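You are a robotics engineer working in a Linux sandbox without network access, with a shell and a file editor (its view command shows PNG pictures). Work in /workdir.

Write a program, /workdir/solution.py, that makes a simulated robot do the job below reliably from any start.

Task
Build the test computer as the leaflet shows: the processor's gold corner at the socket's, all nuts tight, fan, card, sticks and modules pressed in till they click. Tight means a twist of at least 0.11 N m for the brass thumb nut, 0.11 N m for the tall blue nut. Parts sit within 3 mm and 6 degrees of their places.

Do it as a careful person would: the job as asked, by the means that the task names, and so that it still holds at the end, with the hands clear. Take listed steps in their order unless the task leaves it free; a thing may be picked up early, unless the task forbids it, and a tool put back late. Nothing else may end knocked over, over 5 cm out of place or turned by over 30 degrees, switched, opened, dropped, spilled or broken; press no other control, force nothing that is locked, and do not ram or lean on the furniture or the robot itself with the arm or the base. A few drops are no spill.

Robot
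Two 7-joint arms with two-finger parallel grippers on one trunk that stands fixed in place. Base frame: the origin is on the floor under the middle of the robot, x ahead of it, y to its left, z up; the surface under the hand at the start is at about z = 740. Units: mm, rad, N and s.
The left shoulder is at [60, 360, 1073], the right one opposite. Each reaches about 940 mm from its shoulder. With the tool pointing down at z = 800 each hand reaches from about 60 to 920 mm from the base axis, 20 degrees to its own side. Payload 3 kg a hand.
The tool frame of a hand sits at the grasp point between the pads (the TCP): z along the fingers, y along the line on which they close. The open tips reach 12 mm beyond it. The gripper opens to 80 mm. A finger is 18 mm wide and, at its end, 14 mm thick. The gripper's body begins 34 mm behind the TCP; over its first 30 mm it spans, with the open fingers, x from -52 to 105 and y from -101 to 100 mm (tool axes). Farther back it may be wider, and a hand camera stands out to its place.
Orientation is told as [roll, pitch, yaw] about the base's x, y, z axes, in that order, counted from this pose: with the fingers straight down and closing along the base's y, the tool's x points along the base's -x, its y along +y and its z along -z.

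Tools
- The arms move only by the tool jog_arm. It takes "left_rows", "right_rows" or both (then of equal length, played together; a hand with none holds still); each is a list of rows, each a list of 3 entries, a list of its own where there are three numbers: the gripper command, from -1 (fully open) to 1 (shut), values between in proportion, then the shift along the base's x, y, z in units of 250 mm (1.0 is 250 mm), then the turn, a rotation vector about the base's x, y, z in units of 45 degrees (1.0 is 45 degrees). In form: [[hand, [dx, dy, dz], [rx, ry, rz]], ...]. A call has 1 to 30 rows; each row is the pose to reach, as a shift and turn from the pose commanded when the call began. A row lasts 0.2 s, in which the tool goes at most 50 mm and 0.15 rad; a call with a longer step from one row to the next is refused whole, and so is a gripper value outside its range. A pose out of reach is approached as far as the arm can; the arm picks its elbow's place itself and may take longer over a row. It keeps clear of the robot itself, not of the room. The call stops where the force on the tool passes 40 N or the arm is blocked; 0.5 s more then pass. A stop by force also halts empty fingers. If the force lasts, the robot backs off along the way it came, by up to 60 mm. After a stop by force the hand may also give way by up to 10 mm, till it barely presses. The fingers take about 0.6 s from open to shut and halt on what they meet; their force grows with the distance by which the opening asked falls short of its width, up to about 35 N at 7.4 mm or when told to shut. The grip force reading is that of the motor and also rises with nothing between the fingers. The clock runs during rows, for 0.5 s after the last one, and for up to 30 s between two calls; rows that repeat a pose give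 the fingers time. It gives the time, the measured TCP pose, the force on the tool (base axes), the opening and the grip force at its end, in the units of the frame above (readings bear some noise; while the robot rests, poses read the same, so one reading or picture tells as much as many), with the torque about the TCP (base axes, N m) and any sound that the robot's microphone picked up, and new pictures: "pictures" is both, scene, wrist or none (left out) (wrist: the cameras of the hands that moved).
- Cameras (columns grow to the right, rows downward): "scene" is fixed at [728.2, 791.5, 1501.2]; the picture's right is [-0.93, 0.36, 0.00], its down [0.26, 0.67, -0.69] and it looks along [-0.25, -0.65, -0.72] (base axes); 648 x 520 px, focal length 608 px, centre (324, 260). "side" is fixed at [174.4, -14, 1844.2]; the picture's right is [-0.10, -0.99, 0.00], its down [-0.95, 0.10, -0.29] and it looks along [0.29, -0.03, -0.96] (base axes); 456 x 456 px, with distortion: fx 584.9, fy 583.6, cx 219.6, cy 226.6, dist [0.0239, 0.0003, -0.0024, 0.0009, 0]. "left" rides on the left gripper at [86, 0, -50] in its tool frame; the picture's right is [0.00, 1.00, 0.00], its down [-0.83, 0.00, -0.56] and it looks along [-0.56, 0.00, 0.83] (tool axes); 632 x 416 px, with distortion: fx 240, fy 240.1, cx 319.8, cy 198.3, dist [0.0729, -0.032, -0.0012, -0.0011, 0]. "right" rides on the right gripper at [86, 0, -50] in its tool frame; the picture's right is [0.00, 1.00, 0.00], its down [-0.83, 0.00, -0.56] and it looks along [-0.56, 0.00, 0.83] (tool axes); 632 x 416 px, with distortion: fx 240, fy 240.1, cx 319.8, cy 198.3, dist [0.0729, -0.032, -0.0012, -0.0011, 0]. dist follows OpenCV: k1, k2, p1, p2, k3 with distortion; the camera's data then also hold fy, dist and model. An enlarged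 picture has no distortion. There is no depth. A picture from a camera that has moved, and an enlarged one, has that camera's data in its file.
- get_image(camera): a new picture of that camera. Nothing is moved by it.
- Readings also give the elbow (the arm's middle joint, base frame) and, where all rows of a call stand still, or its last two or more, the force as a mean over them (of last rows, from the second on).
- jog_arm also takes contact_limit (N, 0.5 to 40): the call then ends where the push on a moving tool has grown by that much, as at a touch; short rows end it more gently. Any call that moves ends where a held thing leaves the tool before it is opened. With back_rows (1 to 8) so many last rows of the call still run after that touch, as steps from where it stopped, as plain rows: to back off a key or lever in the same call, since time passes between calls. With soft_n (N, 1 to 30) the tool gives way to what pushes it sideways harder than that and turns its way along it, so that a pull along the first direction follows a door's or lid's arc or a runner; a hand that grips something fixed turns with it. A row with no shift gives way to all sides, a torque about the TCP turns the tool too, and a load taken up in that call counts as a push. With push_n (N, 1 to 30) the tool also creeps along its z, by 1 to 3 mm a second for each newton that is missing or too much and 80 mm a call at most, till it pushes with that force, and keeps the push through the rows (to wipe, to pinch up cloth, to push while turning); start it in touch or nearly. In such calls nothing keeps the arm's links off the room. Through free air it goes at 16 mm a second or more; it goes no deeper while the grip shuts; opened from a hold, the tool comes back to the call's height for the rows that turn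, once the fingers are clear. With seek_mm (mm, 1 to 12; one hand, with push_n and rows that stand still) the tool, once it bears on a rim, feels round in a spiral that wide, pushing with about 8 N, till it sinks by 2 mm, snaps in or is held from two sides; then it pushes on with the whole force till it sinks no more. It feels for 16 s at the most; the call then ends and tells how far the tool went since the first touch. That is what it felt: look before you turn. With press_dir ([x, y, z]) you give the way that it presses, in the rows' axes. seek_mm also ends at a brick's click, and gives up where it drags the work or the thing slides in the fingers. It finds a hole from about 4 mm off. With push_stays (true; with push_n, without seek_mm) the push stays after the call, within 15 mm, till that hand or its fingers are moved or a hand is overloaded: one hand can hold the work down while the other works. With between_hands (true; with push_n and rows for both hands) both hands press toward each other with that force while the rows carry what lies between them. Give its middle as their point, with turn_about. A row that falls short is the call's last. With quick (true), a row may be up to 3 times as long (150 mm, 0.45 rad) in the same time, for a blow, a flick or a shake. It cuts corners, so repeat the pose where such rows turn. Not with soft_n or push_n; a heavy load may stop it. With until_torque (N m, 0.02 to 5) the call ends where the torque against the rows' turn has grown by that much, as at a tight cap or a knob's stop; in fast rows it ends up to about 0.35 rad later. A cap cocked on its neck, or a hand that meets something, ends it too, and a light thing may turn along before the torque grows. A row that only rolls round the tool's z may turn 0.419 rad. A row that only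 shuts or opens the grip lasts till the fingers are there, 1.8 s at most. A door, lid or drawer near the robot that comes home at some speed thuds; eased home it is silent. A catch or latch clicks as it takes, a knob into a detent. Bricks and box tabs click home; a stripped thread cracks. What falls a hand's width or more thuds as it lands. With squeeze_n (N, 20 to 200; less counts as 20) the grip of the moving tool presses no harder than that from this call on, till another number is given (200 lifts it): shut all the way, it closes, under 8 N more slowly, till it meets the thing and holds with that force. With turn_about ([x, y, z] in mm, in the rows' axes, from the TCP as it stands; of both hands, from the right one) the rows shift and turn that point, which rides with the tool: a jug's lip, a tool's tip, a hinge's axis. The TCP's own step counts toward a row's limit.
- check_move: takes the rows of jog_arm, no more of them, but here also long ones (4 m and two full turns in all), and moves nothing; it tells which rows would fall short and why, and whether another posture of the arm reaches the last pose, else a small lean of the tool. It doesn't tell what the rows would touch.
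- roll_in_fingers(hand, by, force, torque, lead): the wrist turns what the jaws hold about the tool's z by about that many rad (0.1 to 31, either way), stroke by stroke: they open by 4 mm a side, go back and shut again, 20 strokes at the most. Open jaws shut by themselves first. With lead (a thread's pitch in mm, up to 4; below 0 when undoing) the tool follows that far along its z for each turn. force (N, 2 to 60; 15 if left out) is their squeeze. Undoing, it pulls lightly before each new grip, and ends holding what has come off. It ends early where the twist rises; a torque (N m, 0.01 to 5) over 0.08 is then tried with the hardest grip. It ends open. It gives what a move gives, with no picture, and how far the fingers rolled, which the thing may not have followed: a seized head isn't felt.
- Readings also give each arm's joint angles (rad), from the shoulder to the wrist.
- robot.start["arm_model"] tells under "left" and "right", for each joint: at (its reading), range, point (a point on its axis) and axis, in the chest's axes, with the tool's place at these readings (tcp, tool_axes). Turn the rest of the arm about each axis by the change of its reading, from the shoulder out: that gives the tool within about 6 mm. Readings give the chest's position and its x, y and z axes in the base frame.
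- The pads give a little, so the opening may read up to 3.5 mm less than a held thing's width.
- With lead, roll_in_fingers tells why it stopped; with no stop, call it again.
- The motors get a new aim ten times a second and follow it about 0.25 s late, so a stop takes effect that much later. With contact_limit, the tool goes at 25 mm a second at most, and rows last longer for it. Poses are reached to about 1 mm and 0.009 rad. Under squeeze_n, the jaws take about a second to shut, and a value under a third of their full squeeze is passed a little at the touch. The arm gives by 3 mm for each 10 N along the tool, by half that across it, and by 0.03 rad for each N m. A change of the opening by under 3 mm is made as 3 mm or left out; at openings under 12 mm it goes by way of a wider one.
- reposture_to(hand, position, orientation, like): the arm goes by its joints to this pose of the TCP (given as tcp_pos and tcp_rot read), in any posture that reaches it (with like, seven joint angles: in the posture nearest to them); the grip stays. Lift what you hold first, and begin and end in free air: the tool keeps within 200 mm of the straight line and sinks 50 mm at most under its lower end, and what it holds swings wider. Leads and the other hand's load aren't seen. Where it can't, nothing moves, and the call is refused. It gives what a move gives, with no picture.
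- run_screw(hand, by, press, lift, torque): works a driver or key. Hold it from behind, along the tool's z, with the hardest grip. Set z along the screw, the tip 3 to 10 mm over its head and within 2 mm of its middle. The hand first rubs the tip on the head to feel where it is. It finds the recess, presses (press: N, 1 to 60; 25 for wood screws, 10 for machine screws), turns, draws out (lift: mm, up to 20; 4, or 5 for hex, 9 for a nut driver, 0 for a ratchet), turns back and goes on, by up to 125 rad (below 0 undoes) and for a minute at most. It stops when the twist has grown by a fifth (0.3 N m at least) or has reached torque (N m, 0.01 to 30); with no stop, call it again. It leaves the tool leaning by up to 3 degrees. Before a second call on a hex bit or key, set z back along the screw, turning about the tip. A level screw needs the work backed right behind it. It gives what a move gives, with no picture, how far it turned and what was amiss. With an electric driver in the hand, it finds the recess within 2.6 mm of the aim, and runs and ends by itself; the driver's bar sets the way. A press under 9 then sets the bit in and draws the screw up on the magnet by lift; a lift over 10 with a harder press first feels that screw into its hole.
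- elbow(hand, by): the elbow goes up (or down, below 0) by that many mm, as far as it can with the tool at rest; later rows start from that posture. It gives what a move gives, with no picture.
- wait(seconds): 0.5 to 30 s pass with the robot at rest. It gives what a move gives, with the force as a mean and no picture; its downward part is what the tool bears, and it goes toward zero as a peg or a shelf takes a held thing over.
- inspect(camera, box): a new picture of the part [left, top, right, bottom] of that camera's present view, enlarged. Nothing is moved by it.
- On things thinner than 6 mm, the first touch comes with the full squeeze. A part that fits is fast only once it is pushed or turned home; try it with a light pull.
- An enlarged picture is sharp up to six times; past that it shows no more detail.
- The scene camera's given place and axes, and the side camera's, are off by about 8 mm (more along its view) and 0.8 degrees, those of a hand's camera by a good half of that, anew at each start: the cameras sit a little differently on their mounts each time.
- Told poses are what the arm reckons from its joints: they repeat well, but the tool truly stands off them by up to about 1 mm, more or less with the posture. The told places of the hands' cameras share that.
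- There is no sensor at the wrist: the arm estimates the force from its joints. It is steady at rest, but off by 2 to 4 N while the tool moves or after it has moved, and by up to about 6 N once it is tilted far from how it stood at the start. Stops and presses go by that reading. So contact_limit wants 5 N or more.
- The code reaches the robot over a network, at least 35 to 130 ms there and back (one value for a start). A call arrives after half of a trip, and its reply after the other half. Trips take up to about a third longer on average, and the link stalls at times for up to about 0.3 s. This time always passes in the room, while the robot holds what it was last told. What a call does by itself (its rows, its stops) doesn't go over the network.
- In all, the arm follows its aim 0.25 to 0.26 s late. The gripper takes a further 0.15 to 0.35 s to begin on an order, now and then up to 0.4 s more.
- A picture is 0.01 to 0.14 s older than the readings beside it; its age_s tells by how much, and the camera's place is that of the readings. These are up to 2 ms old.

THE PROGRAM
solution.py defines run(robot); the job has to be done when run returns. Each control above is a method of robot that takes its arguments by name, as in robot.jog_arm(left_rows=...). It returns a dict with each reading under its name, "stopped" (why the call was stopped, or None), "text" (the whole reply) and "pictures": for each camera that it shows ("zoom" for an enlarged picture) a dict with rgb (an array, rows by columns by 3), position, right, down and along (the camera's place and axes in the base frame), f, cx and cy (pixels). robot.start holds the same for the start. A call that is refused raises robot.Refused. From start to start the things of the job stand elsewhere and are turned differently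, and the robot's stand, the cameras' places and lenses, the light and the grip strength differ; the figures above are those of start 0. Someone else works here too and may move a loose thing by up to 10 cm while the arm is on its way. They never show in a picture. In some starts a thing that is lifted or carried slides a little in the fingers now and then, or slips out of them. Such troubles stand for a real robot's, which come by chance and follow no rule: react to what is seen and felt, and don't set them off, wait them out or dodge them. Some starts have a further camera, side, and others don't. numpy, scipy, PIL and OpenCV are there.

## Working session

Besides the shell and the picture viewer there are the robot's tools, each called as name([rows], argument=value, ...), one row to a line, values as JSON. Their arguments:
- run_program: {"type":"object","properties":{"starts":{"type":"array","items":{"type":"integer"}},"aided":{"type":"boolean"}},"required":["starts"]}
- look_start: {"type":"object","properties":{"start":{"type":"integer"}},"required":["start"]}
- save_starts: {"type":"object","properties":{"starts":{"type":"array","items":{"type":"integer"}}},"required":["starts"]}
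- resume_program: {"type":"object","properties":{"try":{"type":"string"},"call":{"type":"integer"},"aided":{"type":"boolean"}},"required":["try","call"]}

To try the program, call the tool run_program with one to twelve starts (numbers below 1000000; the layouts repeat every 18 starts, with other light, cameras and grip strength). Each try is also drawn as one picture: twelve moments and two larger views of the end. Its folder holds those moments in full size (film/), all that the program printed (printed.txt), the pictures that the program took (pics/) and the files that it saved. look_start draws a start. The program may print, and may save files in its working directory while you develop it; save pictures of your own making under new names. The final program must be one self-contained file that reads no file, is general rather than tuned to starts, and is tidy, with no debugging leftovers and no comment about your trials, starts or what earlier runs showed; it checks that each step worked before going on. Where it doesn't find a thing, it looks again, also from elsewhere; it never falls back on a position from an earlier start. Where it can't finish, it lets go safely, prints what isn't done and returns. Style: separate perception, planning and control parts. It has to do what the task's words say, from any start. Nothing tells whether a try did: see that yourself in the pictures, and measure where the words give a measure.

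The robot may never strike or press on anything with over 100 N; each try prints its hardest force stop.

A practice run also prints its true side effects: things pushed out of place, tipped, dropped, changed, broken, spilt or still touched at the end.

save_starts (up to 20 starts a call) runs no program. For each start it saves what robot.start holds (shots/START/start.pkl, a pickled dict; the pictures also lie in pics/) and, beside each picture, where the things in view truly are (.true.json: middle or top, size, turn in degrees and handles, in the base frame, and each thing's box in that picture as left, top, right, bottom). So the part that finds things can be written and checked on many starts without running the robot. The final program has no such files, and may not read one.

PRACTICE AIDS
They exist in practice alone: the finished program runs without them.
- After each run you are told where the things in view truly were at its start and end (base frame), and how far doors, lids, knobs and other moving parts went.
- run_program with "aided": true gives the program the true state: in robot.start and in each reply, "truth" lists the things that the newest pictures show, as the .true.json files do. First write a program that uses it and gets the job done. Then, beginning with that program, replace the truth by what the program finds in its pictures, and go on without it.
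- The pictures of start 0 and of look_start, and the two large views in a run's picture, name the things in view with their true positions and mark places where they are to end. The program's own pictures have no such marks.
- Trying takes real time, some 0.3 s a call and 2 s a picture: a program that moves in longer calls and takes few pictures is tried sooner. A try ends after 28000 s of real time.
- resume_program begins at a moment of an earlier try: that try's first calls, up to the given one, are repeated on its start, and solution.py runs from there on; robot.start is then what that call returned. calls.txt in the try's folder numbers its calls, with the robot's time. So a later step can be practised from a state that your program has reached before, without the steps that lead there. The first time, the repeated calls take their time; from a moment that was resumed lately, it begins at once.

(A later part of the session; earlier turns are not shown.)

```bash
cd /workdir; cat src/22_parts.py
```

```text
# ---------------------------------------------------------------------------
# Shapes: the parts and the bench
#
# Each part is drawn as it sits in the finished computer: x away from the frame's
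# label, z up, the origin in the middle of its underside.
# ---------------------------------------------------------------------------

def chamfered(long, wide, corner):
    x, y = long / 2, wide / 2
    return [(corner - x, -y), (x - corner, -y), (x, corner - y), (x, y - corner),
            (x - corner, y), (corner - x, y), (-x, y - corner), (-x, corner - y)]


class Pinch:
    """A way to take a part: the spot between the pads, the part's width there and the axis on
    which they close. The TCP may stay short of the spot by up to slack."""

    def __init__(self, spot, width, axis, slack):
        self.spot, self.width, self.slack = np.array(spot, float), width, slack
        self.axis = np.eye(3)['xyz'.index(axis)]


class Kind:
    """What is known of a sort of part.

    tints are the colours that give it away, turns the yaws at which it looks and fits the same
    (ANY_TURN for a round one) and lies the other ways in which it may come to rest. A part that is
    pressed in has a crown: where shut fingers can push it, and with which yaw.
    """

    def __init__(self, name, count, solids, tints, pinches=(), turns=(0,), lies=(), crown=None):
        self.name, self.count, self.solids, self.tints = name, count, solids, tints
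        self.pinches, self.turns, self.round, self.crown = pinches, turns, turns is ANY_TURN, crown
        self.bodies = [solid for solid in solids if not solid.flat]
        self.corners = np.vstack([solid.corners for solid in self.bodies])
        self.middle = (self.corners.min(0) + self.corners.max(0)) / 2
        self.radius = np.linalg.norm(self.corners - self.middle, axis=1).max()
        self.skin = np.vstack([solid.skin() for solid in self.bodies])
        self.rests = [np.eye(4)] + [self.resting(pose @ shift(*-self.middle)) for pose in lies]

    def resting(self, pose):
        """The pose, lowered or raised till the part rests on the level of the origin."""
        return shift(z=-carry(pose, self.corners)[:, 2].min()) @ pose


ANY_TURN = tuple(range(0, 360, 15))
CORNER_STUDS = [(x, y) for x in (76, -76) for y in (96, -96)]
RAIL_TOP, FRAME_STUD_TOP, SPACER_HEIGHT = 28.0, 53.5, 14.0
BOARD_TOP, SOCKET_FLOOR, SLOT_FLOOR, BOARD_STUD_TOP = 1.6, 5.6, 3.5, 31.4
SOCKET = (0, -18)
SINK_STUDS = [(0, 32), (0, -68)]
STICK_SLOTS = [(46, -18), (-46, -18)]
CARD_SLOT, RED_SLOT, PURPLE_SLOT, YELLOW_SLOT = (0.3, 74), (70, 46), (-70, 30), (-70, -44)
PROCESSOR_TOP, SINK_EAR_TOP, SINK_TOP = 5.0, 7.5, 25.8

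FRAME = Kind('frame', 1, [
    *[block(x, 0, 19.4, 240, (8, 27.6), 'dark', 'outline') for x in (-76, 76)],
    *[block(0, y, 132.6, 19.4, (8, 27.6), 'dark', 'outline') for y in (-59.7, 59.7)],
    *[block(x, y, 11.4, 15.9, (RAIL_TOP, RAIL_TOP), 'light') for x, y in CORNER_STUDS],
    *[rod(x, y, 5, (RAIL_TOP, FRAME_STUD_TOP), None, 'outline') for x, y in CORNER_STUDS],
    *[rod(x, y, 18, (0, 8), None, 'none') for x, y in CORNER_STUDS],
    box((14, 22), (-22, 22), (86.3, 86.3), 'orange', 'none', turn(y=-90)),
], ['dark'], turns=(0, 180))

BOARD = Kind('mainboard', 1, [
    block(0, 0, 170, 212, (0.2, BOARD_TOP), 'light', 'outline'),
    block(74.5, -18, 20.4, 75.5, (BOARD_TOP, 28.3)),
    *[rod(x, y, size, (BOARD_TOP, BOARD_TOP), tint) for x, y in CORNER_STUDS
      for size, tint in ((10.9, 'gold'), (6.1, None))],
    *[block(*slot, 6.9, 139, (BOARD_TOP, 8.6), 'dark', 'outline') for slot in STICK_SLOTS],
    block(*CARD_SLOT, 61.6, 8, (BOARD_TOP, 11.5), 'dark', 'outline'),
    block(*PURPLE_SLOT, 6.9, 25.5, (BOARD_TOP, 8.6), 'dark', 'outline'),
    block(*YELLOW_SLOT, 15.4, 56.2, (BOARD_TOP, 12.6), 'dark', 'outline'),
    block(*RED_SLOT, 10.5, 18.2, (BOARD_TOP, 11.5), None, 'outline'),
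    block(*SOCKET, 46, 46, (BOARD_TOP, SOCKET_FLOOR), 'dark', 'outline'),
    block(*SOCKET, 32.1, 32.1, (SOCKET_FLOOR, SOCKET_FLOOR), 'gold'),
    Solid([(-17.5, 14.6), (-32.3, 14.6), (-32.3, -0.2)], BOARD_TOP, BOARD_TOP, 'gold'),
    block(-19.9, 94, 29.9, 13.9, (BOARD_TOP, 6.4)), rod(30, 94, 19.4, (BOARD_TOP, 4.4), None, 'outline'),
    block(0, -90, 70, 20, (BOARD_TOP, 10), None, 'none'),
    *[rod(x, y, 10, (BOARD_TOP, 13.1), None, 'none') for x, y in SINK_STUDS],
    *[rod(x, y, 5, (13.1, BOARD_STUD_TOP), None, 'none') for x, y in SINK_STUDS],
], ['light'], [Pinch((*SINK_STUDS[0], 15.5), 10, 'y', 0), Pinch((74.5, -10, 25), 20.4, 'x', 4)])

SPACER = Kind('spacer', 4, [
    rod(0, 0, 14, (0, SPACER_HEIGHT), 'orange', 'outline'), rod(0, 0, 5.9, (SPACER_HEIGHT, SPACER_HEIGHT)),
], ['orange'], [Pinch((0, 0, 10), 14, 'y', 8)], ANY_TURN, [turn(y=90), turn(y=-90)])

BRASS_NUT = Kind('brass nut', 4, [
    rod(0, 0, 13.4, (0, 3.7), 'gold', 'outline'), rod(0, 0, 18.5, (3.7, 14.8), 'gold', 'outline'),
    rod(0, 0, 5.6, (14.8, 14.8)), rod(0, 0, 5.6, (0, 0), at=turn(x=180)),
], ['gold'], [Pinch((0, 0, 12), 18.5, 'y', 9)], ANY_TURN, [turn(y=90), turn(y=180)])

BLUE_NUT = Kind('blue nut', 2, [
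    rod(0, 0, 13, (0, 20), 'blue', 'outline'), rod(0, 0, 18.6, (20, 31), 'blue', 'outline'),
    rod(0, 0, 5.6, (31, 31)), rod(0, 0, 5.6, (0, 0), at=turn(x=180)),
], ['blue'], [Pinch((0, 0, 27), 18.6, 'y', 9), Pinch((0, 0, 15.5), 31, 'z', 9)], ANY_TURN, [turn(y=81.5), turn(y=180)])

PROCESSOR = Kind('processor', 1, [
    Solid([(-19.9, -19.9), (19.9, -19.9), (19.9, 19.9), (-14, 19.9), (-19.9, 14)], 0, 1.6, 'green', 'outline'),
    Solid(chamfered(33, 33, 1.7), 1.6, 4.6, 'grey', 'outline'),
    Solid([(-14.6, 14.6), (-14.6, 2.9), (-2.9, 14.6)], PROCESSOR_TOP, PROCESSOR_TOP, 'gold'),
], ['green', 'grey'], [Pinch((0, 0, 11), 40, axis, 2) for axis in 'yx'])

SINK = Kind('heat sink', 1, [
    block(0, 0, 56.2, 58.2, (3.5, SINK_TOP), 'grey', 'outline'), block(0, 0, 18.1, 118.2, (3.5, SINK_EAR_TOP), 'grey'),
    block(0, 0, 34, 34, (0, 3.5), None, 'none'),
    *[rod(0, y, 6.1, (SINK_EAR_TOP, SINK_EAR_TOP)) for y in (-50, 50)],
    *[block(x * a, y * b, c, d, (SINK_TOP, 29.3), 'dark', 'outline') for x in (-1, 1) for y in (-1, 1)
      for a, b, c, d in ((26.7, 22.7, 2.3, 10.3), (22.7, 26.7, 10.3, 2.3))],
], ['grey'], [Pinch((0, 0, 22), 56.2, 'x', 6), Pinch((0, 0, 24), 58.2, 'y', 6)], (0, 180))

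FAN = Kind('fan', 1, [
    Solid(chamfered(50, 50, 3.2), 0, 14.9, 'grey'), rod(0, 0, 46.8, (14.9, 14.9)),
    rod(0, 0, 15.4, (14.9, 14.9), 'blue', 'none'),
    *[rod(x, y, 4.7, (14.9, 14.9)) for x in (-20, 20) for y in (-20, 20)],
], ['grey', 'blue'], [Pinch((0, 0, 15), 50, axis, 4) for axis in 'xy'], (0, 90, 180, 270),
    crown=((0, 0, 14.9), 0))

STICK = Kind('memory stick', 2, [
    Solid([(-63.7, 4.9), (63.7, 4.9), (63.7, 30.6), (-63.7, 30.6)], -3.3, 3.3, 'blue', 'outline', ALONG_X),
    Solid([(10.5, 30.6), (63.5, 30.6), (60.2, 34), (14.4, 34)], -3.3, 3.3, 'blue', 'outline', ALONG_X),
    Solid([(-25.3, 30.6), (-63.5, 30.6), (-60.2, 34), (-29.1, 34)], -3.3, 3.3, 'blue', 'outline', ALONG_X),
    block(0, 0, 1.3, 133.4, (0, 16), None, 'none'),
], ['blue'], [Pinch((0, y, 28), 6.6, 'x', 6) for y in (0, 52, -52)], lies=[turn(y=90), turn(y=-90)],
    crown=((0, -6, 30.6), 0))

CARD = Kind('network card', 1, [
    box((-46.1, 46.1), (-0.8, 0.8), (9, 62.2), 'green', 'outline'),
    box((-16, 16), (-7, 7), (26.3, 58.6), 'grey', 'outline'),
    box((26.5, 45.4), (-6, -0.8), (21, 36)), box((-28.2, 28.2), (-0.8, 0.8), (0, 9), None, 'none'),
], ['green'], [Pinch((0, 0, 50), 14, 'y', 6)], lies=[turn(x=90), turn(x=-90)], crown=((0, 0, 62.2), 90))

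RED = Kind('red module', 1, [
    Solid(chamfered(8.6, 17.7, 1.6), 10, 41.2, 'red', 'outline'), block(0, 0, 4.5, 12.2, (0, 10), None, 'none'),
], ['red'], [Pinch((0, 0, 35), 17.8, 'y', 8)], (0, 180), [turn(y=90)], crown=((0, 0, 41.2), 0))

PURPLE = Kind('purple module', 1, [
    Solid(chamfered(7.8, 21.8, 0.6), 6, 45.5, 'purple', 'outline'), block(0, 0, 1.6, 20.2, (0, 6), None, 'none'),
], ['purple'], [Pinch((0, 0, 39), 21.8, 'y', 8)], (0, 180), [turn(y=90)], crown=((0, 0, 45.5), 0))

YELLOW = Kind('yellow module', 1, [
    block(0, 0, 13, 50.2, (35.5, 37.5), 'gold', 'outline'), block(5.5, 0, 2, 46.2, (13.5, 35.4), 'gold', 'outline'),
    *[block(0, y, 13, 2, (13.5, 35.5), 'gold', 'outline') for y in (-24.1, 24.1)],
    block(0, 0, 9.2, 50.7, (0, 9.4), 'grey', 'outline'), block(0, 0, 12.8, 52, (9.4, 13.5), 'grey', 'outline'),
    block(1, 0, 7, 9.6, (20.5, 30.5), 'plain', 'none'), *[rod(0, y, 5, (13.5, 24), 'plain', 'none') for y in (-14, 14)],
], ['gold'], [Pinch((0, 0, 28), 51, 'y', 12), Pinch((0, 0, 17), 51, 'y', 9), Pinch((0, 0, 18.8), 37.5, 'z', 9)],
    lies=[turn(y=90), turn(y=-90)], crown=((0, 0, 37.5), 0))

KINDS = [BOARD, FRAME, STICK, CARD, YELLOW, FAN, SINK, PROCESSOR, RED, PURPLE, BLUE_NUT, BRASS_NUT, SPACER]
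KEYED = [STICK, CARD, YELLOW]
TOPPLING = KEYED + [RED, PURPLE]


class Place:
    """Where a part belongs, in the frame's axes.

    Coming down, the part meets its stud or slot at entry above that, and it is surely
    on or in it at inside. There it is left to slide, or it is pressed or screwed home.
    """

    def __init__(self, kind, spot, height, entry, inside, fixing=None):
        self.kind, self.pose = kind, shift(*spot, height)
        self.entry, self.inside, self.fixing = entry, inside, fixing


BOARD_LEVEL = RAIL_TOP + SPACER_HEIGHT + 0.2
SINK_LEVEL = BOARD_LEVEL + SOCKET_FLOOR + PROCESSOR_TOP
SLOT_LEVEL = BOARD_LEVEL + SLOT_FLOOR
FRAME_PLACE = Place(FRAME, (0, 0), 0, 0, 0)
BOARD_PLACE = Place(BOARD, (0, 0), BOARD_LEVEL, FRAME_STUD_TOP - BOARD_LEVEL, 6)

# The leaflet's steps; within one step the order is free.
STEPS = [
    [Place(SPACER, stud, RAIL_TOP, FRAME_STUD_TOP - RAIL_TOP, 12) for stud in CORNER_STUDS],
    [BOARD_PLACE],
    [Place(BRASS_NUT, stud, BOARD_LEVEL + BOARD_TOP, 9.7, 7.3, 'screw') for stud in CORNER_STUDS],
    [Place(PROCESSOR, SOCKET, BOARD_LEVEL + SOCKET_FLOOR, 4, 3.5)],
    [Place(SINK, SOCKET, SINK_LEVEL, 17.3, 5)],
    [Place(BLUE_NUT, stud, SINK_LEVEL + SINK_EAR_TOP, 13.3, 11, 'screw') for stud in SINK_STUDS],
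    [Place(FAN, SOCKET, SINK_LEVEL + SINK_TOP, 5, 3, 'press')],
    [Place(STICK, slot, SLOT_LEVEL, 5.1, 3.3, 'press') for slot in STICK_SLOTS],
    [Place(CARD, CARD_SLOT, SLOT_LEVEL, 8, 5, 'press')],
    [Place(RED, RED_SLOT, SLOT_LEVEL, 8, 5, 'press')],
    [Place(PURPLE, PURPLE_SLOT, SLOT_LEVEL, 5.1, 3.3, 'press')],
    [Place(YELLOW, YELLOW_SLOT, SLOT_LEVEL, 9.1, 6.5, 'press')],
]

# The bench and what is fixed on it, about the middle of the parts tray.
TRAY_TOP = 5.0
TRAY = Kind('tray', 1, [block(0, 0, 199, 249, (0, TRAY_TOP), 'tan', 'outline')], ['tan'], turns=(0, 180))
BENCH_X, BENCH_Y = (-235, 305), (-300, 850)
PEDESTAL = block(-61.7, 84.5, 30, 30, (TRAY_TOP, 14))
HOLDERS = [block(40.3, -40.3, 10, 141, (TRAY_TOP, 15)), block(82.3, -40.3, 10, 141, (TRAY_TOP, 15)),
           block(40.5, 92.3, 64, 9, (TRAY_TOP, 16)), block(-12.1, 4.6, 12, 28, (TRAY_TOP, 16)),
           block(-67.9, -95.4, 9, 17, (TRAY_TOP, 14)), block(-12.3, -73.5, 15, 56, (TRAY_TOP, 15))]
BOARD_REST = [block(-4.5, 555, 121, 150, (0, 4)), block(-4.5, 495, 121, 16, (4, 16)), block(-4.5, 615, 121, 16, (4, 16))]
LEAFLET = Solid([(0, 107), (0, 305), (335, 305)], 64, 491, at=ALONG_Y)
WALLS = [box((BENCH_X[1], 900), (-900, 1500), (-300, 1500)), box((-900, 900), (-900, BENCH_Y[0]), (-300, 1500))]
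NEXT_BENCH = [box((-300, 900), (BENCH_Y[1] + 15, 1500), (0, 70)), box((-300, 900), (BENCH_Y[1] + 190, 1500), (0, 400))]
```

```bash
cd /workdir; cat src/30_view.py src/32_camera.py
```

```text
# ---------------------------------------------------------------------------
# Perception: pictures and the fitting of shapes to their edges
# ---------------------------------------------------------------------------

# Hue, its tolerance and the least saturation of each colour that things have.
HUES = {'teal': (184, 16, 0.22), 'orange': (22, 11, 0.45), 'gold': (59, 26, 0.48),
        'red': (1, 10, 0.4), 'blue': (219, 16, 0.3), 'purple': (270, 24, 0.24),
        'green': (128, 34, 0.25), 'tan': (38, 12, 0.2)}


def ramp(values, start, end):
    return np.clip((values - start) / (end - start), 0, 1)


class View:
    """A picture without distortion, taken from a known place."""

    def __init__(self, picture, camera, balance=(1.0, 1.0, 1.0), blockers=()):
        self.rgb = picture['rgb'].astype(np.float32) * np.float32(balance)
        self.focal = picture['f']
        self.centre = np.array([picture['cx'], picture['cy']]) - 0.5
        self.camera = camera
        self.eye = camera[:3, 3]
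        self.blockers = list(blockers)
        self._tints = {}

    def behind(self, blockers):
        """The same view with more things in its way."""
        other = copy.copy(self)
        other.blockers = self.blockers + list(blockers)
        return other

    def project(self, points):
        local = (np.asarray(points, float) - self.eye) @ self.camera[:3, :3]
        depth = np.maximum(local[..., 2:], 1.0)
        return local[..., :2] / depth * self.focal + self.centre

    def inside(self, pixels, border=0.0):
        size = np.array(self.rgb.shape[1::-1]) - 1
        return np.all((pixels >= border) & (pixels <= size - border), -1)

    def on_level(self, pixels, height):
        """Where the rays of these pixels meet a level plane."""
        flat = (np.asarray(pixels, float) - self.centre) / self.focal
        rays = np.concatenate([flat, np.ones_like(flat[..., :1])], -1) @ self.camera[:3, :3].T
        return self.eye + rays * (height - self.eye[2]) / np.minimum(rays[..., 2:], -1e-3)

    def hidden(self, points, margin=0.5):
        """Which points lie behind the things that stand in this view's way."""
        covered = np.zeros(len(points), bool)
        for solids, pose in self.blockers:
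            back = inverse(pose)
            eye, local = carry(back, self.eye), carry(back, points)
            ways = unit(local - eye)
            for solid in solids:
                toward = solid.middle - eye
                near = (ways @ toward) ** 2 > toward @ toward - (solid.radius + 2 * margin) ** 2
                if near.any() and not solid.flat and solid.distance(eye) > margin:
                    covered[near] |= solid.hides(eye, local[near], margin)
        return covered

    def tint(self, name):
        """How well each pixel has the named colour, from 0 to 1."""
        if name not in self._tints:
            if 'hsv' not in self._tints:
                self._tints['hsv'] = cv2.split(cv2.cvtColor(cv2.GaussianBlur(self.rgb, (0, 0), 0.7),
                                                            cv2.COLOR_RGB2HSV))
            hue, saturation, value = self._tints['hsv']
            if name in HUES:
                middle, tolerance, least = HUES[name]
                fit = (ramp(np.abs(wrap(hue - middle)), tolerance + 4, tolerance - 4)
                       * ramp(saturation, least - 0.07, least + 0.07) * ramp(value, 14, 30))
            elif name == 'dark':
                fit = ramp(value, 130, 20) * (1 - self.tint('teal') * ramp(value, 30, 55))
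            elif name == 'light':
                fit = ramp(value, 40, 190) * ramp(saturation, 0.45, 0.2)
            else:
                fit = ramp(saturation * value / (value + 20), 0.27, 0.13)
            self._tints[name] = fit.astype(np.float32)
        return self._tints[name]


def read(image, pixels):
    pixels = pixels.astype(np.float32)
    return cv2.remap(image, pixels[..., 0], pixels[..., 1], cv2.INTER_LINEAR, borderMode=cv2.BORDER_REPLICATE)


def edge_points(solids, pose, view, most=500):
    """Points on a shape's visible edges: place, outward way in the picture, tint and solid.

    An edge with the shape's own colour on both sides is left out.
    """
    eye = carry(inverse(pose), view.eye)
    shown = [(index, solid, *solid.edges_from(eye)) for index, solid in enumerate(solids) if solid.show != 'none']
    starts, ends, outline = (np.concatenate([entry[k] for entry in shown]) for k in (2, 3, 4))
    owner = np.concatenate([np.full(len(entry[2]), entry[0]) for entry in shown])
    first, last = view.project(carry(pose, starts)), view.project(carry(pose, ends))
    reach = np.r_[0, np.cumsum(np.minimum(np.linalg.norm(last - first, axis=1), 800))]
    step = max(2.5, reach[-1] / (1.6 * most))
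    marks = np.arange(step / 2, reach[-1], step)
    edge = np.searchsorted(reach, marks) - 1
    share = (marks - reach[edge]) / (reach[edge + 1] - reach[edge])
    points = starts[edge] + (ends - starts)[edge] * share[:, None]
    world = carry(pose, points)
    pixels = view.project(world)
    keep = view.inside(pixels, 3) & ~view.hidden(world)
    for solid in solids:
        if not solid.flat:
            keep &= ~solid.hides(eye, points, -0.04)
    edge, points, pixels = edge[keep], points[keep], pixels[keep]
    normals = unit((last - first)[edge] @ [[0, 1], [-1, 0]])
    middles = view.project(carry(pose, [solid.middle for solid in solids]))[owner[edge]]
    normals *= np.where(np.sum(normals * (pixels - middles), 1) < 0, -1, 1)[:, None]
    tints = np.array([solid.tint or '' for solid in solids])[owner[edge]]
    tints = np.where(outline[edge], tints, '')
    beside = points + 0.6 * normals @ (pose[:3, :3].T @ view.camera[:3, :2]).T
    keep = np.ones(len(points), bool)
    for solid in solids:
        own = tints == solid.tint
        if own.any() and not solid.flat:
            keep[own] &= ~solid.hides(eye, 2 * beside[own] - eye, 0.0)
    return points[keep], normals[keep], tints[keep], owner[edge][keep]


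class Evidence:
    """The picture's edge strength along the normals of a shape's edge points."""

    def __init__(self, solids, pose, view, reach, most):
        self.view = view
        self.points, self.normals, tints, self.owner = edge_points(solids, pose, view, most)
        self.pixels = view.project(carry(pose, self.points))
        self.scale = view.focal / max(length(carry(pose, self.points.mean(0)) - view.eye), 1.0) if len(tints) else 1.0
        self.step = max(0.75, reach * self.scale / 22)
        self.offsets = np.arange(-24, 25) * self.step
        self.strength = np.zeros((len(tints), len(self.offsets)), np.float32)
        if not len(tints):
            return
        lines = self.pixels[:, None] + self.normals[:, None] * self.offsets[:, None]
        across = self.normals[:, None, ::-1] * [1, -1] * 1.2 * self.step
        image = cv2.GaussianBlur(view.rgb, (0, 0), 0.75 * self.step + 0.2)
        colours = (read(image, lines) + read(image, lines + across) + read(image, lines - across)) / 3
        self.slope = np.linalg.norm(np.gradient(colours, axis=1), axis=2) * view.inside(lines)
        contrast = self.slope / np.sqrt(colours.mean(2) + 15)
        self.strength = contrast ** 2 / (contrast ** 2 + 0.45 ** 2)
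        gap = self.normals[:, None] * max(2.5, 1.5 * self.step)
        for name in set(tints) - {''}:
            own = tints == name
            change = read(view.tint(name), (lines - gap)[own]) - read(view.tint(name), (lines + gap)[own])
            self.strength[own] *= ramp(change, -0.02, 0.3)
        self.strength[tints == ''] *= 0.6
        self.best = np.where(tints == '', 0.6, 1.0)

    def moved(self, pose):
        """How far each point has gone along its normal at this pose, in pixels."""
        return np.sum((self.view.project(carry(pose, self.points)) - self.pixels) * self.normals, 1)

    def rates(self, pose, basis):
        """Pixels of travel along the normals for each unit of each free motion."""
        here = self.moved(pose)
        return np.stack([(self.moved(nudged(pose, way * 0.01)) - here) / 0.01 for way in basis], 1)

    def nearest(self, pose, width):
        """For each point the way to the likeliest edge near it, and that edge's strength."""
        slope, rows = self.slope, np.arange(len(self.points))
        peak = np.zeros_like(slope, bool)
        peak[:, 1:-1] = (slope[:, 1:-1] >= slope[:, :-2]) & (slope[:, 1:-1] > slope[:, 2:])
        away = self.offsets - self.moved(pose)[:, None]
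        merit = peak * self.strength * slope ** 0.3 * np.exp(-0.5 * (away / width) ** 2)
        index = np.clip(merit.argmax(1), 1, len(self.offsets) - 2)
        before, at, after = (slope[rows, index + k] for k in (-1, 0, 1))
        fine = np.clip(0.5 * (before - after) / np.minimum(before - 2 * at + after, -1e-6), -0.5, 0.5)
        return away[rows, index] + fine * self.step, self.strength[rows, index] * peak[rows, index]


def nudged(pose, motion):
    """The pose after a small shift and turn in its own axes."""
    return pose @ shift(*motion[:3]) @ turn(*motion[3:])


def search_pose(proofs, pose, basis):
    """The mix of free motions that brings most edge points onto edges."""
    random = np.random.default_rng(1)
    rates = np.vstack([proof.rates(pose, basis) / proof.step for proof in proofs]).astype(np.float32)
    strength = np.vstack([proof.strength for proof in proofs])
    rows = np.arange(len(rates)) * strength.shape[1]
    seeds = np.zeros((1, len(basis)))
    for spread, blur, count in ((0.55, 1.6, 1500), (0.16, 1.1, 700), (0.05, 0.7, 400)):
        table = cv2.GaussianBlur(strength, (9, 1), blur)
        table[:, [0, -1]] = 0
        trials = seeds[random.integers(len(seeds), size=count)] + random.normal(0, spread, (count, len(basis)))
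        trials = np.vstack([seeds, trials]).astype(np.float32)
        columns = np.clip(trials @ rates.T + 24.5, 0, 48).astype(np.int32)
        scores = table.ravel()[columns + rows].mean(1) - 0.004 * np.sum(trials ** 2, 1)
        seeds = trials[np.argsort(-scores)[:8]]
    return nudged(pose, seeds[0] @ basis)


def settle_pose(proofs, pose, basis, widths):
    """Robust least squares onto the nearest edges; also gives the share of edges that were met."""
    rates = np.vstack([proof.rates(pose, basis) / proof.step for proof in proofs])
    total = np.zeros(len(basis))
    for width in widths:
        found = [proof.nearest(pose, width * proof.step) for proof in proofs]
        error = np.concatenate([way / proof.step for (way, _), proof in zip(found, proofs)])
        strength = np.concatenate([merit for _, merit in found])
        weight = strength / (1 + (error / width) ** 2) ** 2
        stiffness = rates.T @ (rates * weight[:, None]) + 25 * np.eye(len(basis))
        change = np.linalg.solve(stiffness, rates.T @ (weight * error) - 25 * total)
        total += change
        pose = nudged(pose, change @ basis)
    met = strength * np.exp(-0.5 * (error / 2.0) ** 2)
    return pose, float(met.sum() / sum(proof.best.sum() for proof in proofs))


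def fit_shape(sights, pose, doubt, rounds=3, most=500):
    """Fit a shape to pictures, from a guess.

    sights pairs each view with the solids that it shows; doubt gives how far the guess may be
    off along and about the shape's own axes (0 holds it). Gives the pose and a score up to 1.
    """
    basis = np.diag(np.array(doubt, float))[np.array(doubt) > 0]
    size = max(length(solid.middle) + solid.radius for solid in sights[0][1] if solid.show != 'none')
    reach = 1.2 * max(doubt[:3]) + np.radians(max(doubt[3:])) * size * 0.8
    score = 0.0
    for stage in range(rounds):
        shrink = 0.3 ** stage
        proofs = [Evidence(solids, pose, view, reach * shrink, most) for view, solids in sights]
        proofs = [proof for proof in proofs if len(proof.points) > 5]
        if not proofs:
            return pose, 0.0
        if stage == 0 or (stage == 1 and max(proof.step for proof in proofs) > 0.9):
            pose = search_pose(proofs, pose, basis * shrink)
        pose, score = settle_pose(proofs, pose, basis, (2.0, 1.5, 1.2, 1.0, 1.0))
    return pose, score


def fit_camera(sights):
    """The camera's pose on the hand and its white balance, from views of the grey fingers."""
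    pose, _ = fit_shape(sights, np.eye(4), (10, 7, 10, 0, 0, 0), rounds=2)
    pose, score = fit_shape(sights, pose, (1.5, 1.5, 1.5, 1, 1, 1))
    pose, score = fit_shape(sights, pose, (1, 1, 1, 1, 1, 1), rounds=2)
    greys = []
    for view, seams in sights:
        spots = [seam.middle + (0, 2.4 * np.sign(seam.middle[1]), 0) for seam in seams[2:4]]
        pixels = view.project(carry(pose, spots))
        greys += list(read(cv2.blur(view.rgb, (7, 7)), pixels[None])[0][view.inside(pixels, 5)])
    grey = np.mean(greys, 0) if greys else np.ones(3)
    return inverse(pose) @ CAMERA_MOUNT, grey.mean() / grey, score
```

```bash
cd /workdir; cat src/34_find.py src/36_scene.py
```

```text
# ---------------------------------------------------------------------------
# Perception: finding parts by their colours and shapes
# ---------------------------------------------------------------------------

# Merits: enough for a closer look, to confirm a known part, and to count a thin or a stout part as found.
WORTH_A_LOOK, STILL_THERE, THIN_FOUND, FOUND = 0.25, 0.36, 0.42, 0.52


def level_frame(kind, pose):
    """Level axes at a part's middle."""
    return shift(*carry(pose, kind.middle))


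def refit(views, solids, pose, frame, doubt, **options):
    """fit_shape with the doubt given along and about the axes of another frame."""
    local = moved(solids, inverse(frame) @ pose)
    fitted, score = fit_shape([(view, local) for view in views], frame, doubt, **options)
    return fitted @ inverse(frame) @ pose, score


def paint(image, pixels, value):
    hull = cv2.convexHull(np.round(np.clip(pixels, -4000, 4000) * 16).astype(np.int32))
    cv2.fillConvexPoly(image, hull, value, shift=4)


def cover(view, solids, grow=0.0):
    """The pixels that these solids take up, grown by some pixels."""
    mask = np.zeros(view.rgb.shape[:2], np.uint8)
    for solid in solids:
        points = np.linspace(solid.starts, solid.ends, 2 if solid.radius < 60 else 12).reshape(-1, 3)
        points = points[(points - view.eye) @ view.camera[:3, 2] > 5]
        if len(points) > 2:
            paint(mask, view.project(points), 1)
    size = 2 * int(round(grow)) + 1
    return cv2.dilate(mask, cv2.getStructuringElement(cv2.MORPH_ELLIPSE, (size, size))) > 0


class Patch:
    """The part of a view about a place, scaled down, for matching a kind's colours in many poses."""

    def __init__(self, view, kind, place, reach, usable):
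        self.view, self.kind = view, kind
        native = view.focal / max((place - view.eye) @ view.camera[:3, 2], 20.0)
        self.zoom = min(2.0, np.clip(kind.radius * 0.9, 18, 50) / (kind.radius * native))
        slant = length(place - view.eye) * native / view.focal
        self.inner = int(native * self.zoom * kind.radius * slant) + 6
        self.margin = int(np.ceil(native * self.zoom * reach))
        self.middle = view.project(place)
        steps = np.arange(-self.inner - self.margin, self.inner + self.margin + 1) / self.zoom
        grid = np.stack(np.meshgrid(steps, steps), -1) + self.middle
        self.usable = read(usable.astype(np.float32), grid) * view.inside(grid)
        self.tints = {tint: read(cv2.GaussianBlur(view.tint(tint), (0, 0), 0.4 / self.zoom), grid) * self.usable
                      for tint in {solid.tint for solid in kind.solids} - {None}}

    def labels(self, pose):
        """A picture of which solid shows where, counted from 1."""
        image = np.zeros((2 * self.inner + 1,) * 2, np.uint8)
        eye = carry(inverse(pose), self.view.eye)
        corners = [carry(pose, solid.corners) for solid in self.kind.solids]
        order = np.argsort([np.inf if solid.flat else points[:, 2].max()
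                            for points, solid in zip(corners, self.kind.solids)], kind='stable')
        for index in order:
            solid = self.kind.solids[index]
            if not solid.flat or (solid.normals[-2] @ eye > solid.levels[-2] and not any(
                    body.hides(eye, solid.middle[None], -0.1)[0] for body in self.kind.bodies[:3])):
                paint(image, (self.view.project(corners[index]) - self.middle) * self.zoom + self.inner, int(index) + 1)
        return image

    def agreement(self, pose):
        """The share of the part's pixels that have the colour which they should have."""
        shown = np.array([None, *[solid.tint for solid in self.kind.solids]])[self.labels(pose)]
        inner = [cv2.erode((shown == tint).astype(np.uint8), np.ones((3, 3))) > 0 for tint in self.tints]
        return sum(image[own].sum() for own, image in zip(inner, self.tints.values())) / max(1, np.sum(inner))

    def match(self, pose):
        """The best agreement of the colours near this pose, up to 1, and the pose shifted to there."""
        labels = self.labels(pose)
        shown = np.array([None, *[solid.tint or 'any' for solid in self.kind.solids]])
        total, weights = 0.0, 1e-6
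        for tint, image in self.tints.items():
            own = (shown == tint)[labels]
            ring = (cv2.dilate(own.astype(np.uint8), np.ones((7, 7))) > 0) & ~own & ~(shown == 'any')[labels]
            if own.sum() > 3 and ring.any():
                weight = np.sqrt(own.sum()) * (1.0 if tint in HUES else 0.6)
                pattern = (own / own.sum() - ring / ring.sum()).astype(np.float32)
                total = total + weight * cv2.matchTemplate(image, pattern, cv2.TM_CCORR)
                weights += weight
        _, best, _, spot = cv2.minMaxLoc(np.atleast_2d(total / weights))
        middle = carry(pose, self.kind.middle)
        pixel = self.view.project(middle) + (np.array(spot) - self.margin) / self.zoom
        return best, shift(*self.view.on_level(pixel, middle[2]) - middle) @ pose


def patch_at(view, kind, pose):
    return Patch(view, kind, carry(pose, kind.middle), 0, np.ones(view.rgb.shape[:2]))


def colour_score(view, kind, pose):
    return patch_at(view, kind, pose).match(pose)[0]


def blobs(view, kind, usable):
    """The middles of those patches of a kind's colours that are large enough, the largest first."""
    found = []
    for tint in kind.tints:
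        mask = (view.tint(tint) > 0.5) & usable
        _, _, stats, middles = cv2.connectedComponentsWithStats(mask.astype(np.uint8))
        size = max(solid.radius for solid in kind.solids if solid.tint == tint)
        for area, middle in zip(stats[1:, cv2.CC_STAT_AREA], middles[1:]):
            scale = view.focal / ((view.on_level(middle, TABLE + 10) - view.eye) @ view.camera[:3, 2])
            if area > max(12, min(0.3 * size ** 2, 6 * size) * scale ** 2):
                found.append((area, middle, np.sqrt(area) / scale))
    return [entry[1:] for entry in sorted(found, key=lambda entry: -entry[0])[:kind.count + 5]]


def guesses(view, kind, pixel, spread, usable, support):
    """The scores and poses that best match a patch of colour; support gives the height to rest on."""
    ground = view.on_level(pixel, TABLE + 10)
    for _ in range(2):
        level = support(ground, kind)
        ground = view.on_level(pixel, level + min(kind.middle[2], 15))
    patch = Patch(view, kind, ground, 0.5 * max(kind.radius, spread) + 4, usable)
    trials = []
    for index, rest in enumerate(kind.rests):
        period = 360 // len(kind.turns) if abs(rest[2, 2]) > 0.9 else 360
        step = 6 if kind.radius > 45 else 12
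        for yaw in [0] if period < 90 else np.arange(-period / 2, period / 2, step):
            place = view.on_level(pixel, level + carry(rest, kind.middle)[2])
            score, pose = patch.match(shift(*place[:2], level) @ turn(z=yaw) @ rest)
            trials.append((score, index, yaw, period, pose))
    best = []
    for trial in sorted(trials, key=lambda trial: -trial[0]):
        rivals = [other for other in best if other[1] == trial[1]]
        if len(rivals) < 3 and all(abs(wrap(trial[2] - other[2], trial[3])) > 30 for other in rivals):
            best.append(trial)
    return [(trial[0], trial[4]) for trial in best[:5] if trial[0] > best[0][0] - 0.15]


def loose_doubt(kind, pose, shifts, turns, tilts=0.0):
    """How unsure a pose is in level axes; a round part that stands has no yaw to find."""
    standing = kind.round and abs(pose[2, 2]) > 0.9
    return shifts, shifts, 0.7 * tilts, tilts, tilts, 0 if standing else turns


def judge(view, kind, pose, doubt):
    """A part's merit by edges and colours, up to 1, and its pose fitted from a guess."""
    pose, score = refit([view], kind.solids, pose, level_frame(kind, pose), doubt, most=350)
    return (score + colour_score(view, kind, pose)) / 2, pose


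def identify(view, kind, pixel, usable, support):
    """The merit and pose of the part of this kind that best explains what lies at a pixel.

    In doubt a part is taken to stand, and a keyed one to stand the way round that it is fitted.
    """
    def likelihood(fit):
        merit, pose = fit
        if kind in KEYED:
            merit += patch_at(view, kind, pose).agreement(pose) + 0.05 * (np.trace(pose[:3, :3]) > 2.9)
        return merit + 0.03 * (pose[2, 2] > 0.9)

    found, tilts = [], 7 * (kind is BOARD)
    for _, pose in guesses(view, kind, pixel, 0, usable, support):
        fit = judge(view, kind, pose, loose_doubt(kind, pose, 2 + kind.radius / 18, 5, tilts))
        found.append(judge(view, kind, fit[1], loose_doubt(kind, pose, 3, 1.5, 3)) if tilts else fit)
    if kind in KEYED:
        flipped = max(found, key=likelihood)[1] @ turn(z=180)
        found.append(judge(view, kind, flipped, loose_doubt(kind, flipped, 2, 2)))
    return max(found, key=likelihood)


def surroundings(kind, pose, margin):
    """Points that frame a part with a margin."""
    return (carry(pose, kind.corners)[:, None] + margin * np.vstack([np.eye(3), -np.eye(3)])).reshape(-1, 3)


def search(view, closer, kind, usable, support, ground=True):
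    """Yields the merit and pose of each patch that could be a part of this kind.

    closer gives an enlarged view about some points and usable the pixels of a view that may count;
    ground marks the pixels where a patch may lie.
    """
    for pixel, spread in blobs(view, kind, usable(view) & ground):
        score, pose = guesses(view, kind, pixel, spread, usable(view), support)[0]
        if score > WORTH_A_LOOK and view.inside(view.project(carry(pose, kind.skin)), 2).mean() > 0.97:
            close = closer(surroundings(kind, pose, 10 + 0.2 * kind.radius))
            yield identify(close, kind, close.project(carry(pose, kind.middle)), usable(close), support)
# ---------------------------------------------------------------------------
# Perception: what is where
# ---------------------------------------------------------------------------

class Thing:
    """One part. Once it is on the build it has a place, and once it is fast there it is done."""

    def __init__(self, kind, pose):
        self.kind, self.pose = kind, pose
        self.place, self.done = None, False

    @property
    def middle(self):
        return carry(self.pose, self.kind.middle)


def unblocked(view):
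    """The pixels that the view's own hand and its load leave free."""
    return ~cover(view, [solid for solids, pose in view.blockers for solid in moved(solids, pose)], 2)


class Scene:
    """The bench with its fixtures, the parts on it and which of its spots have been seen."""

    def __init__(self, tray):
        self.tray = tray
        self.things = []
        self.lost_at = None
        self.supports = moved([*TRAY.solids, PEDESTAL, *BOARD_REST], tray)
        self.leaflet = LEAFLET.moved(tray)
        self.screens = moved([LEAFLET, *HOLDERS], tray)
        self.fixtures = self.supports + self.screens + moved([*WALLS, *NEXT_BENCH], tray)
        self.top = box(BENCH_X, BENCH_Y, (0, 40)).moved(tray)
        self.ground = box(BENCH_X + np.array([8, -8]), BENCH_Y + np.array([8, -8]), (0, 1)).moved(tray)
        spots = carry(tray, [(x, y, 8) for x in np.arange(BENCH_X[0] + 10, BENCH_X[1], 15)
                             for y in np.arange(BENCH_Y[0] + 10, BENCH_Y[1], 15)])
        self.spots = spots[self.leaflet.distance(spots) > 10]
        self.seen = np.zeros(len(self.spots), bool)

    def of(self, kind):
        return [thing for thing in self.things if thing.kind is kind]

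    def loose(self, kind=None):
        return [thing for thing in self.things if thing.place is None and kind in (None, thing.kind)]

    def at(self, place):
        return next((thing for thing in self.things if thing.place is place), None)

    @property
    def base(self):
        """The part that the others are put on: the frame, and later the mainboard."""
        return self.at(BOARD_PLACE) or self.at(FRAME_PLACE)

    def pose_of(self, place):
        return self.base.pose @ inverse(self.base.place.pose) @ place.pose

    def move_build(self, base_pose):
        change = base_pose @ inverse(self.base.pose)
        for thing in self.things:
            if thing.place is not None:
                thing.pose = change @ thing.pose

    def blockers(self, but=()):
        """What can hide something, as a View takes it."""
        return [(thing.kind.bodies, thing.pose) for thing in self.things if thing not in but] + [
            (self.screens, np.eye(4))]

    def support(self, place, kind):
        """The height on which a part of this kind would rest at a place."""
        if kind in (BOARD, FRAME):
            return TABLE + 10 * (kind is BOARD)
        solids = self.supports + [BOARD.bodies[0].moved(board.pose) for board in self.of(BOARD) if board.place]
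        return max([TABLE] + [solid.corners[:, 2].max() for solid in solids
                              if solid.distance(np.r_[place[:2], solid.middle[2]]) < 0])

    def unexplained(self, view, kind):
        """The pixels on the bench where no known part accounts for a colour of this kind."""
        known = [solid.moved(thing.pose) for thing in self.things for solid in thing.kind.solids
                 if any(tint == solid.tint or tint not in HUES for tint in kind.tints)]
        return (cover(view, [self.top]) & ~cover(view, [self.leaflet], 2)
                & ~cover(view, known, 1.5 * view.focal / (view.eye[2] - TABLE) + 1))

    def in_sight(self, view, thing):
        """The share of a part that the view should show."""
        points = carry(thing.pose, thing.kind.skin[::max(1, len(thing.kind.skin) // 60)])
        others = view.behind(self.blockers([thing]))
        return np.mean(view.inside(view.project(points), 2) & ~others.hidden(points))

    def take_in(self, view, closer):
        """Forget the loose parts that a view no longer shows, and add those that it newly shows."""
        for thing in self.loose():
            if self.in_sight(view, thing) > 0.9 and colour_score(view, thing.kind, thing.pose) < 0.12:
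                self.things.remove(thing)
        for kind in KINDS:
            self.add_found(view, closer, kind)
        self.seen |= self.shown(view, self.spots)

    def add_found(self, view, closer, kind):
        def usable(picture):
            return self.unexplained(picture, kind) & ~cover(picture, moved(*view.blockers[0]), 2)

        candidates = search(view, lambda points: closer(points).behind(self.blockers()), kind, usable, self.support,
                            cover(view, [self.ground]))
        while len(self.of(kind)) < kind.count:
            merit, pose = next(candidates, (None, None))
            if merit is None:
                break
            if merit > (THIN_FOUND if kind in TOPPLING else FOUND):
                self.things.append(Thing(kind, pose))
                self.things[-1].place = FRAME_PLACE if kind is FRAME else None

    def shown(self, view, points):
        """Which points a view shows, near enough to make out a small part."""
        depth = (points - view.eye) @ view.camera[:3, 2]
        steep = (view.eye[2] - points[:, 2]) > 0.68 * np.linalg.norm(points - view.eye, axis=1)
        clear = view.inside(view.project(points), 12) & steep & (depth < view.focal / 0.55)
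        clear[clear] = ~view.behind(self.blockers()).hidden(points[clear], 4)
        return clear


def find_tray(view, closer):
    """The parts tray's pose, which tells where the bench's fixtures are; None if it is not shown."""
    found = search(view, closer, TRAY, unblocked, lambda place, kind: TABLE)
    return next((pose for merit, pose in found if merit > FOUND), None)
```

```bash
cd /workdir; cat src/40_arm.py src/42_clear.py
```

```text
# ---------------------------------------------------------------------------
# Planning: the arm's joints and the tool's way
# ---------------------------------------------------------------------------

WRIST = 207.0


class Arm:
    """One arm's kinematics, from the model that the robot gives."""

    def __init__(self, start, side):
        model = start['arm_model'][side]
        chest = np.array(start['chest position'], float)
        self.sign = 1 if side == 'left' else -1
        self.rest = np.array(model['at'], float)
        self.limits = np.array(model['range'], float)
        self.points = np.array(model['point'], float) + chest
        self.axes = unit(model['axis'])
        self.tool = shift(*(model['tcp'] + chest))
        self.tool[:3, :3] = Rotation.from_matrix(np.array(model['tool_axes']).T).as_matrix()
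        self.strains = {}

    def forward(self, joints):
        """The tool's pose, and each joint's point and axis."""
        turns = Rotation.from_rotvec(self.axes * (joints - self.rest)[:, None]).as_matrix()
        rotation, offset = np.eye(3), np.zeros(3)
        points, axes = np.empty((7, 3)), np.empty((7, 3))
        for k in range(7):
            points[k], axes[k] = rotation @ self.points[k] + offset, rotation @ self.axes[k]
            rotation = rotation @ turns[k]
            offset = points[k] - rotation @ self.points[k]
        pose = shift(*offset)
        pose[:3, :3] = rotation
        return pose @ self.tool, points, axes

    def spare(self, joints):
        return np.minimum(joints - self.limits[:, 0], self.limits[:, 1] - joints)

    def reach(self, joints, target, rounds=3, upright=0.0):
        """The nearest joints that put the tool at the target, kept off their limits.

        upright draws the elbow upward, or else into line with a wrist that is nearly straight.
        """
        joints = np.array(joints, float)
        for _ in range(rounds):
            pose, points, axes = self.forward(joints)
            error = np.r_[(target[:3, 3] - pose[:3, 3]) / 400, np.radians(turn_between(pose, target))]
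            rates = np.hstack([np.cross(axes, pose[:3, 3] - points) / 400, axes]).T
            wish, free = np.zeros(7), np.ones(7)
            wish[[2, 4]] = -upright * joints[[2, 4]] * (1, 2.5 * ramp(joints[5], 0.9, 0.4))
            for _ in range(2):
                used = rates * free
                step = wish * free + used.T @ np.linalg.solve(used @ used.T + 1e-4 * np.eye(6), error - used @ wish)
                stuck = self.spare(joints + step) < np.minimum(0.15, self.spare(joints))
                if not stuck.any():
                    break
                free[stuck] = 0
            joints += step / max(1.0, np.abs(step).max() / 0.4)
        return joints

    def wrist(self, pose):
        """The way from the shoulder to the wrist."""
        return pose[:3, 3] - WRIST * pose[:3, 2] - self.points[0]

    def twist(self, pose):
        """About how far a pose turns the last joint from the middle of its range."""
        return wrap(heading(pose[:3, 1]) - 90 - heading(self.wrist(pose)) + 45 * self.sign)

    def yaw_and_lean(self, pose):
        """An orientation as a yaw within the wrist's range, then a lean as a rotation vector."""
        lean = aligning(-UP, pose[:3, 2])
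        yaw = heading((inverse(lean) @ pose @ DOWNWARD)[:3, 0])
        middle = heading(self.wrist(pose)) - 45 * self.sign
        return middle + wrap(yaw - middle), turn_between(np.eye(4), lean)

    def levelled(self, pose):
        """The pose without its lean, and turned no further than the wrist has to spare."""
        twist = self.twist(pose)
        return tool_pose(pose[:3, 3], self.yaw_and_lean(pose)[0] - twist + np.clip(twist, -70, 70))

    def may_reach(self, pose):
        return length(self.wrist(pose)) < 800 and self.sign * pose[1, 3] > -260 and abs(self.twist(pose)) < 152

    def posture(self, pose):
        """The joints for a pose, come to from the tool pointing down with the elbow up."""
        yaw, lean = self.yaw_and_lean(pose)
        wrist = self.wrist(pose)
        bearing = heading(wrist)
        joints = np.array([-self.sign * np.radians(bearing), 0.3, 0, 1.8, 0, 1.0, self.sign * np.radians(yaw - bearing)])
        for share in np.linspace(0, 1, 2 + int(length(lean) / 15))[length(lean) < 1:]:
            stage = shift(*self.points[0] + wrist) @ turn(*share * lean) @ turn(z=yaw) @ DOWNWARD @ shift(z=WRIST)
            joints = self.reach(joints, stage, rounds=4, upright=0.3)
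        return self.reach(joints, pose, rounds=4)

    def strain(self, pose):
        """How awkward a pose is for the arm, from 0 up and infinite out of reach; and the elbow's y."""
        key = tuple(np.round(np.r_[pose[:3, 3] / 8, pose[:3, 1] * 20, pose[:3, 2] * 20]))
        if key not in self.strains:
            joints = self.posture(pose)
            tool, points, _ = self.forward(joints)
            spare = self.spare(joints).min()
            reached = length(tool[:3, 3] - pose[:3, 3]) < 1 and spare > 0.16 and joints[3] > 0.75
            cost = (12 * max(0.0, 0.45 - spare) + 8 * max(0.0, 1.2 - joints[3]) + 2 * abs(joints[2])
                    + 4 * max(0.0, 0.5 - abs(joints[5])) * (1 + abs(joints[4])))
            self.strains[key] = cost if reached else np.inf, points[3, 1]
        return self.strains[key]

    def follow(self, joints, stops):
        """The joints all along a move through some stops, as the arm's own control would take them."""
        track = [np.array(joints, float)]
        for start, end in zip(stops, stops[1:]):
            for pose in self.way(start, end, 25, 6):
                track.append(self.reach(track[-1], pose, rounds=2))
        return np.array(track)

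    def way(self, start, end, step=40.0, twist=7.0):
        """Poses from start to end, in a straight line and turning the way that the wrist can."""
        (yaw, lean), (last_yaw, last_lean) = self.yaw_and_lean(start), self.yaw_and_lean(end)
        travel = end[:3, 3] - start[:3, 3]
        swing = np.hypot(last_yaw - yaw, length(last_lean - lean))
        count = max(1, int(np.ceil(max(length(travel) / step, swing / twist))))
        return [shift(*(start[:3, 3] + share * travel)) @ turn(*(lean + share * (last_lean - lean)))
                @ turn(z=yaw + share * (last_yaw - yaw)) @ DOWNWARD for share in np.arange(1, count + 1) / count]


# ---------------------------------------------------------------------------
# Planning: room for the hand
# ---------------------------------------------------------------------------

# Sideways margins in mm, and what it costs to make do with each.
CROWDING = {11: 0.0, 7: 0.7, 4: 2.0, 2: 6.0, 1: 14.0}


@functools.cache
def body_skin():
    points = np.vstack([solid.skin(2.0 if solid.corners[:, 2].max() > -45 else 5.0) for solid in HAND_BODY])
    return points[(points[:, 2] > -46) | (np.arange(len(points)) % 4 == 0)]


@functools.cache
def finger_skin(*widths):
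    return np.vstack([solid.skin(2.0) for width in widths for solid in finger_solids(width)])


class Relief:
    """The height of whatever stands on the bench, as a map with cells of 1 mm."""

    def __init__(self, origin, heights, solids):
        self.origin, self.heights = origin, heights.copy()
        for solid in solids:
            self.add(solid)
        self.grown = [self.heights]

    def add(self, solid):
        low = np.clip(np.floor(solid.corners.min(0)[:2] - self.origin), 0, self.heights.shape).astype(int)
        high = np.clip(np.ceil(solid.corners.max(0)[:2] - self.origin) + 1, 0, self.heights.shape).astype(int)
        x, y = np.arange(low[0], high[0])[:, None] + self.origin[0], np.arange(low[1], high[1]) + self.origin[1]
        top, bottom = np.inf, -np.inf
        for normal, level in zip(solid.normals, solid.levels):
            plane = (level - normal[0] * x - normal[1] * y) / (normal[2] or 1e-9)
            top, bottom = (np.minimum(top, plane), bottom) if normal[2] >= 0 else (top, np.maximum(bottom, plane))
        part = self.heights[low[0]:high[0], low[1]:high[1]]
        part[:] = np.where(top >= bottom, np.maximum(part, top), part)

    def cells(self, points):
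        cells = np.clip(np.round(points[..., :2] - self.origin).astype(int), 0, np.array(self.heights.shape) - 1)
        return cells[..., 0], cells[..., 1]

    def headroom(self, points, margin):
        """How far the points could sink, if all that stands there were wider by the margin."""
        while len(self.grown) <= margin:
            shape = cv2.MORPH_RECT if len(self.grown) % 5 in (1, 3) else cv2.MORPH_CROSS
            self.grown.append(cv2.dilate(self.grown[-1], cv2.getStructuringElement(shape, (3, 3))))
        return float((points[:, 2] - self.grown[margin][self.cells(points)]).min())

    def sinking(self, tool, fingers, margin=1):
        """How far the hand could sink from a pose and still keep this margin."""
        room = self.headroom(carry(tool, fingers), margin) - 0.5
        if room < -20:
            return room
        return min(room, self.headroom(carry(tool, body_skin()), margin + 1) - 0.4 * margin - 0.8)

    def crowding(self, tool, fingers):
        """What the lack of room about the hand costs; infinite where the hand would touch."""
        if self.sinking(tool, fingers) < 0:
            return np.inf
        return next(cost for margin, cost in CROWDING.items() if self.sinking(tool, fingers, margin) >= 0)
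```

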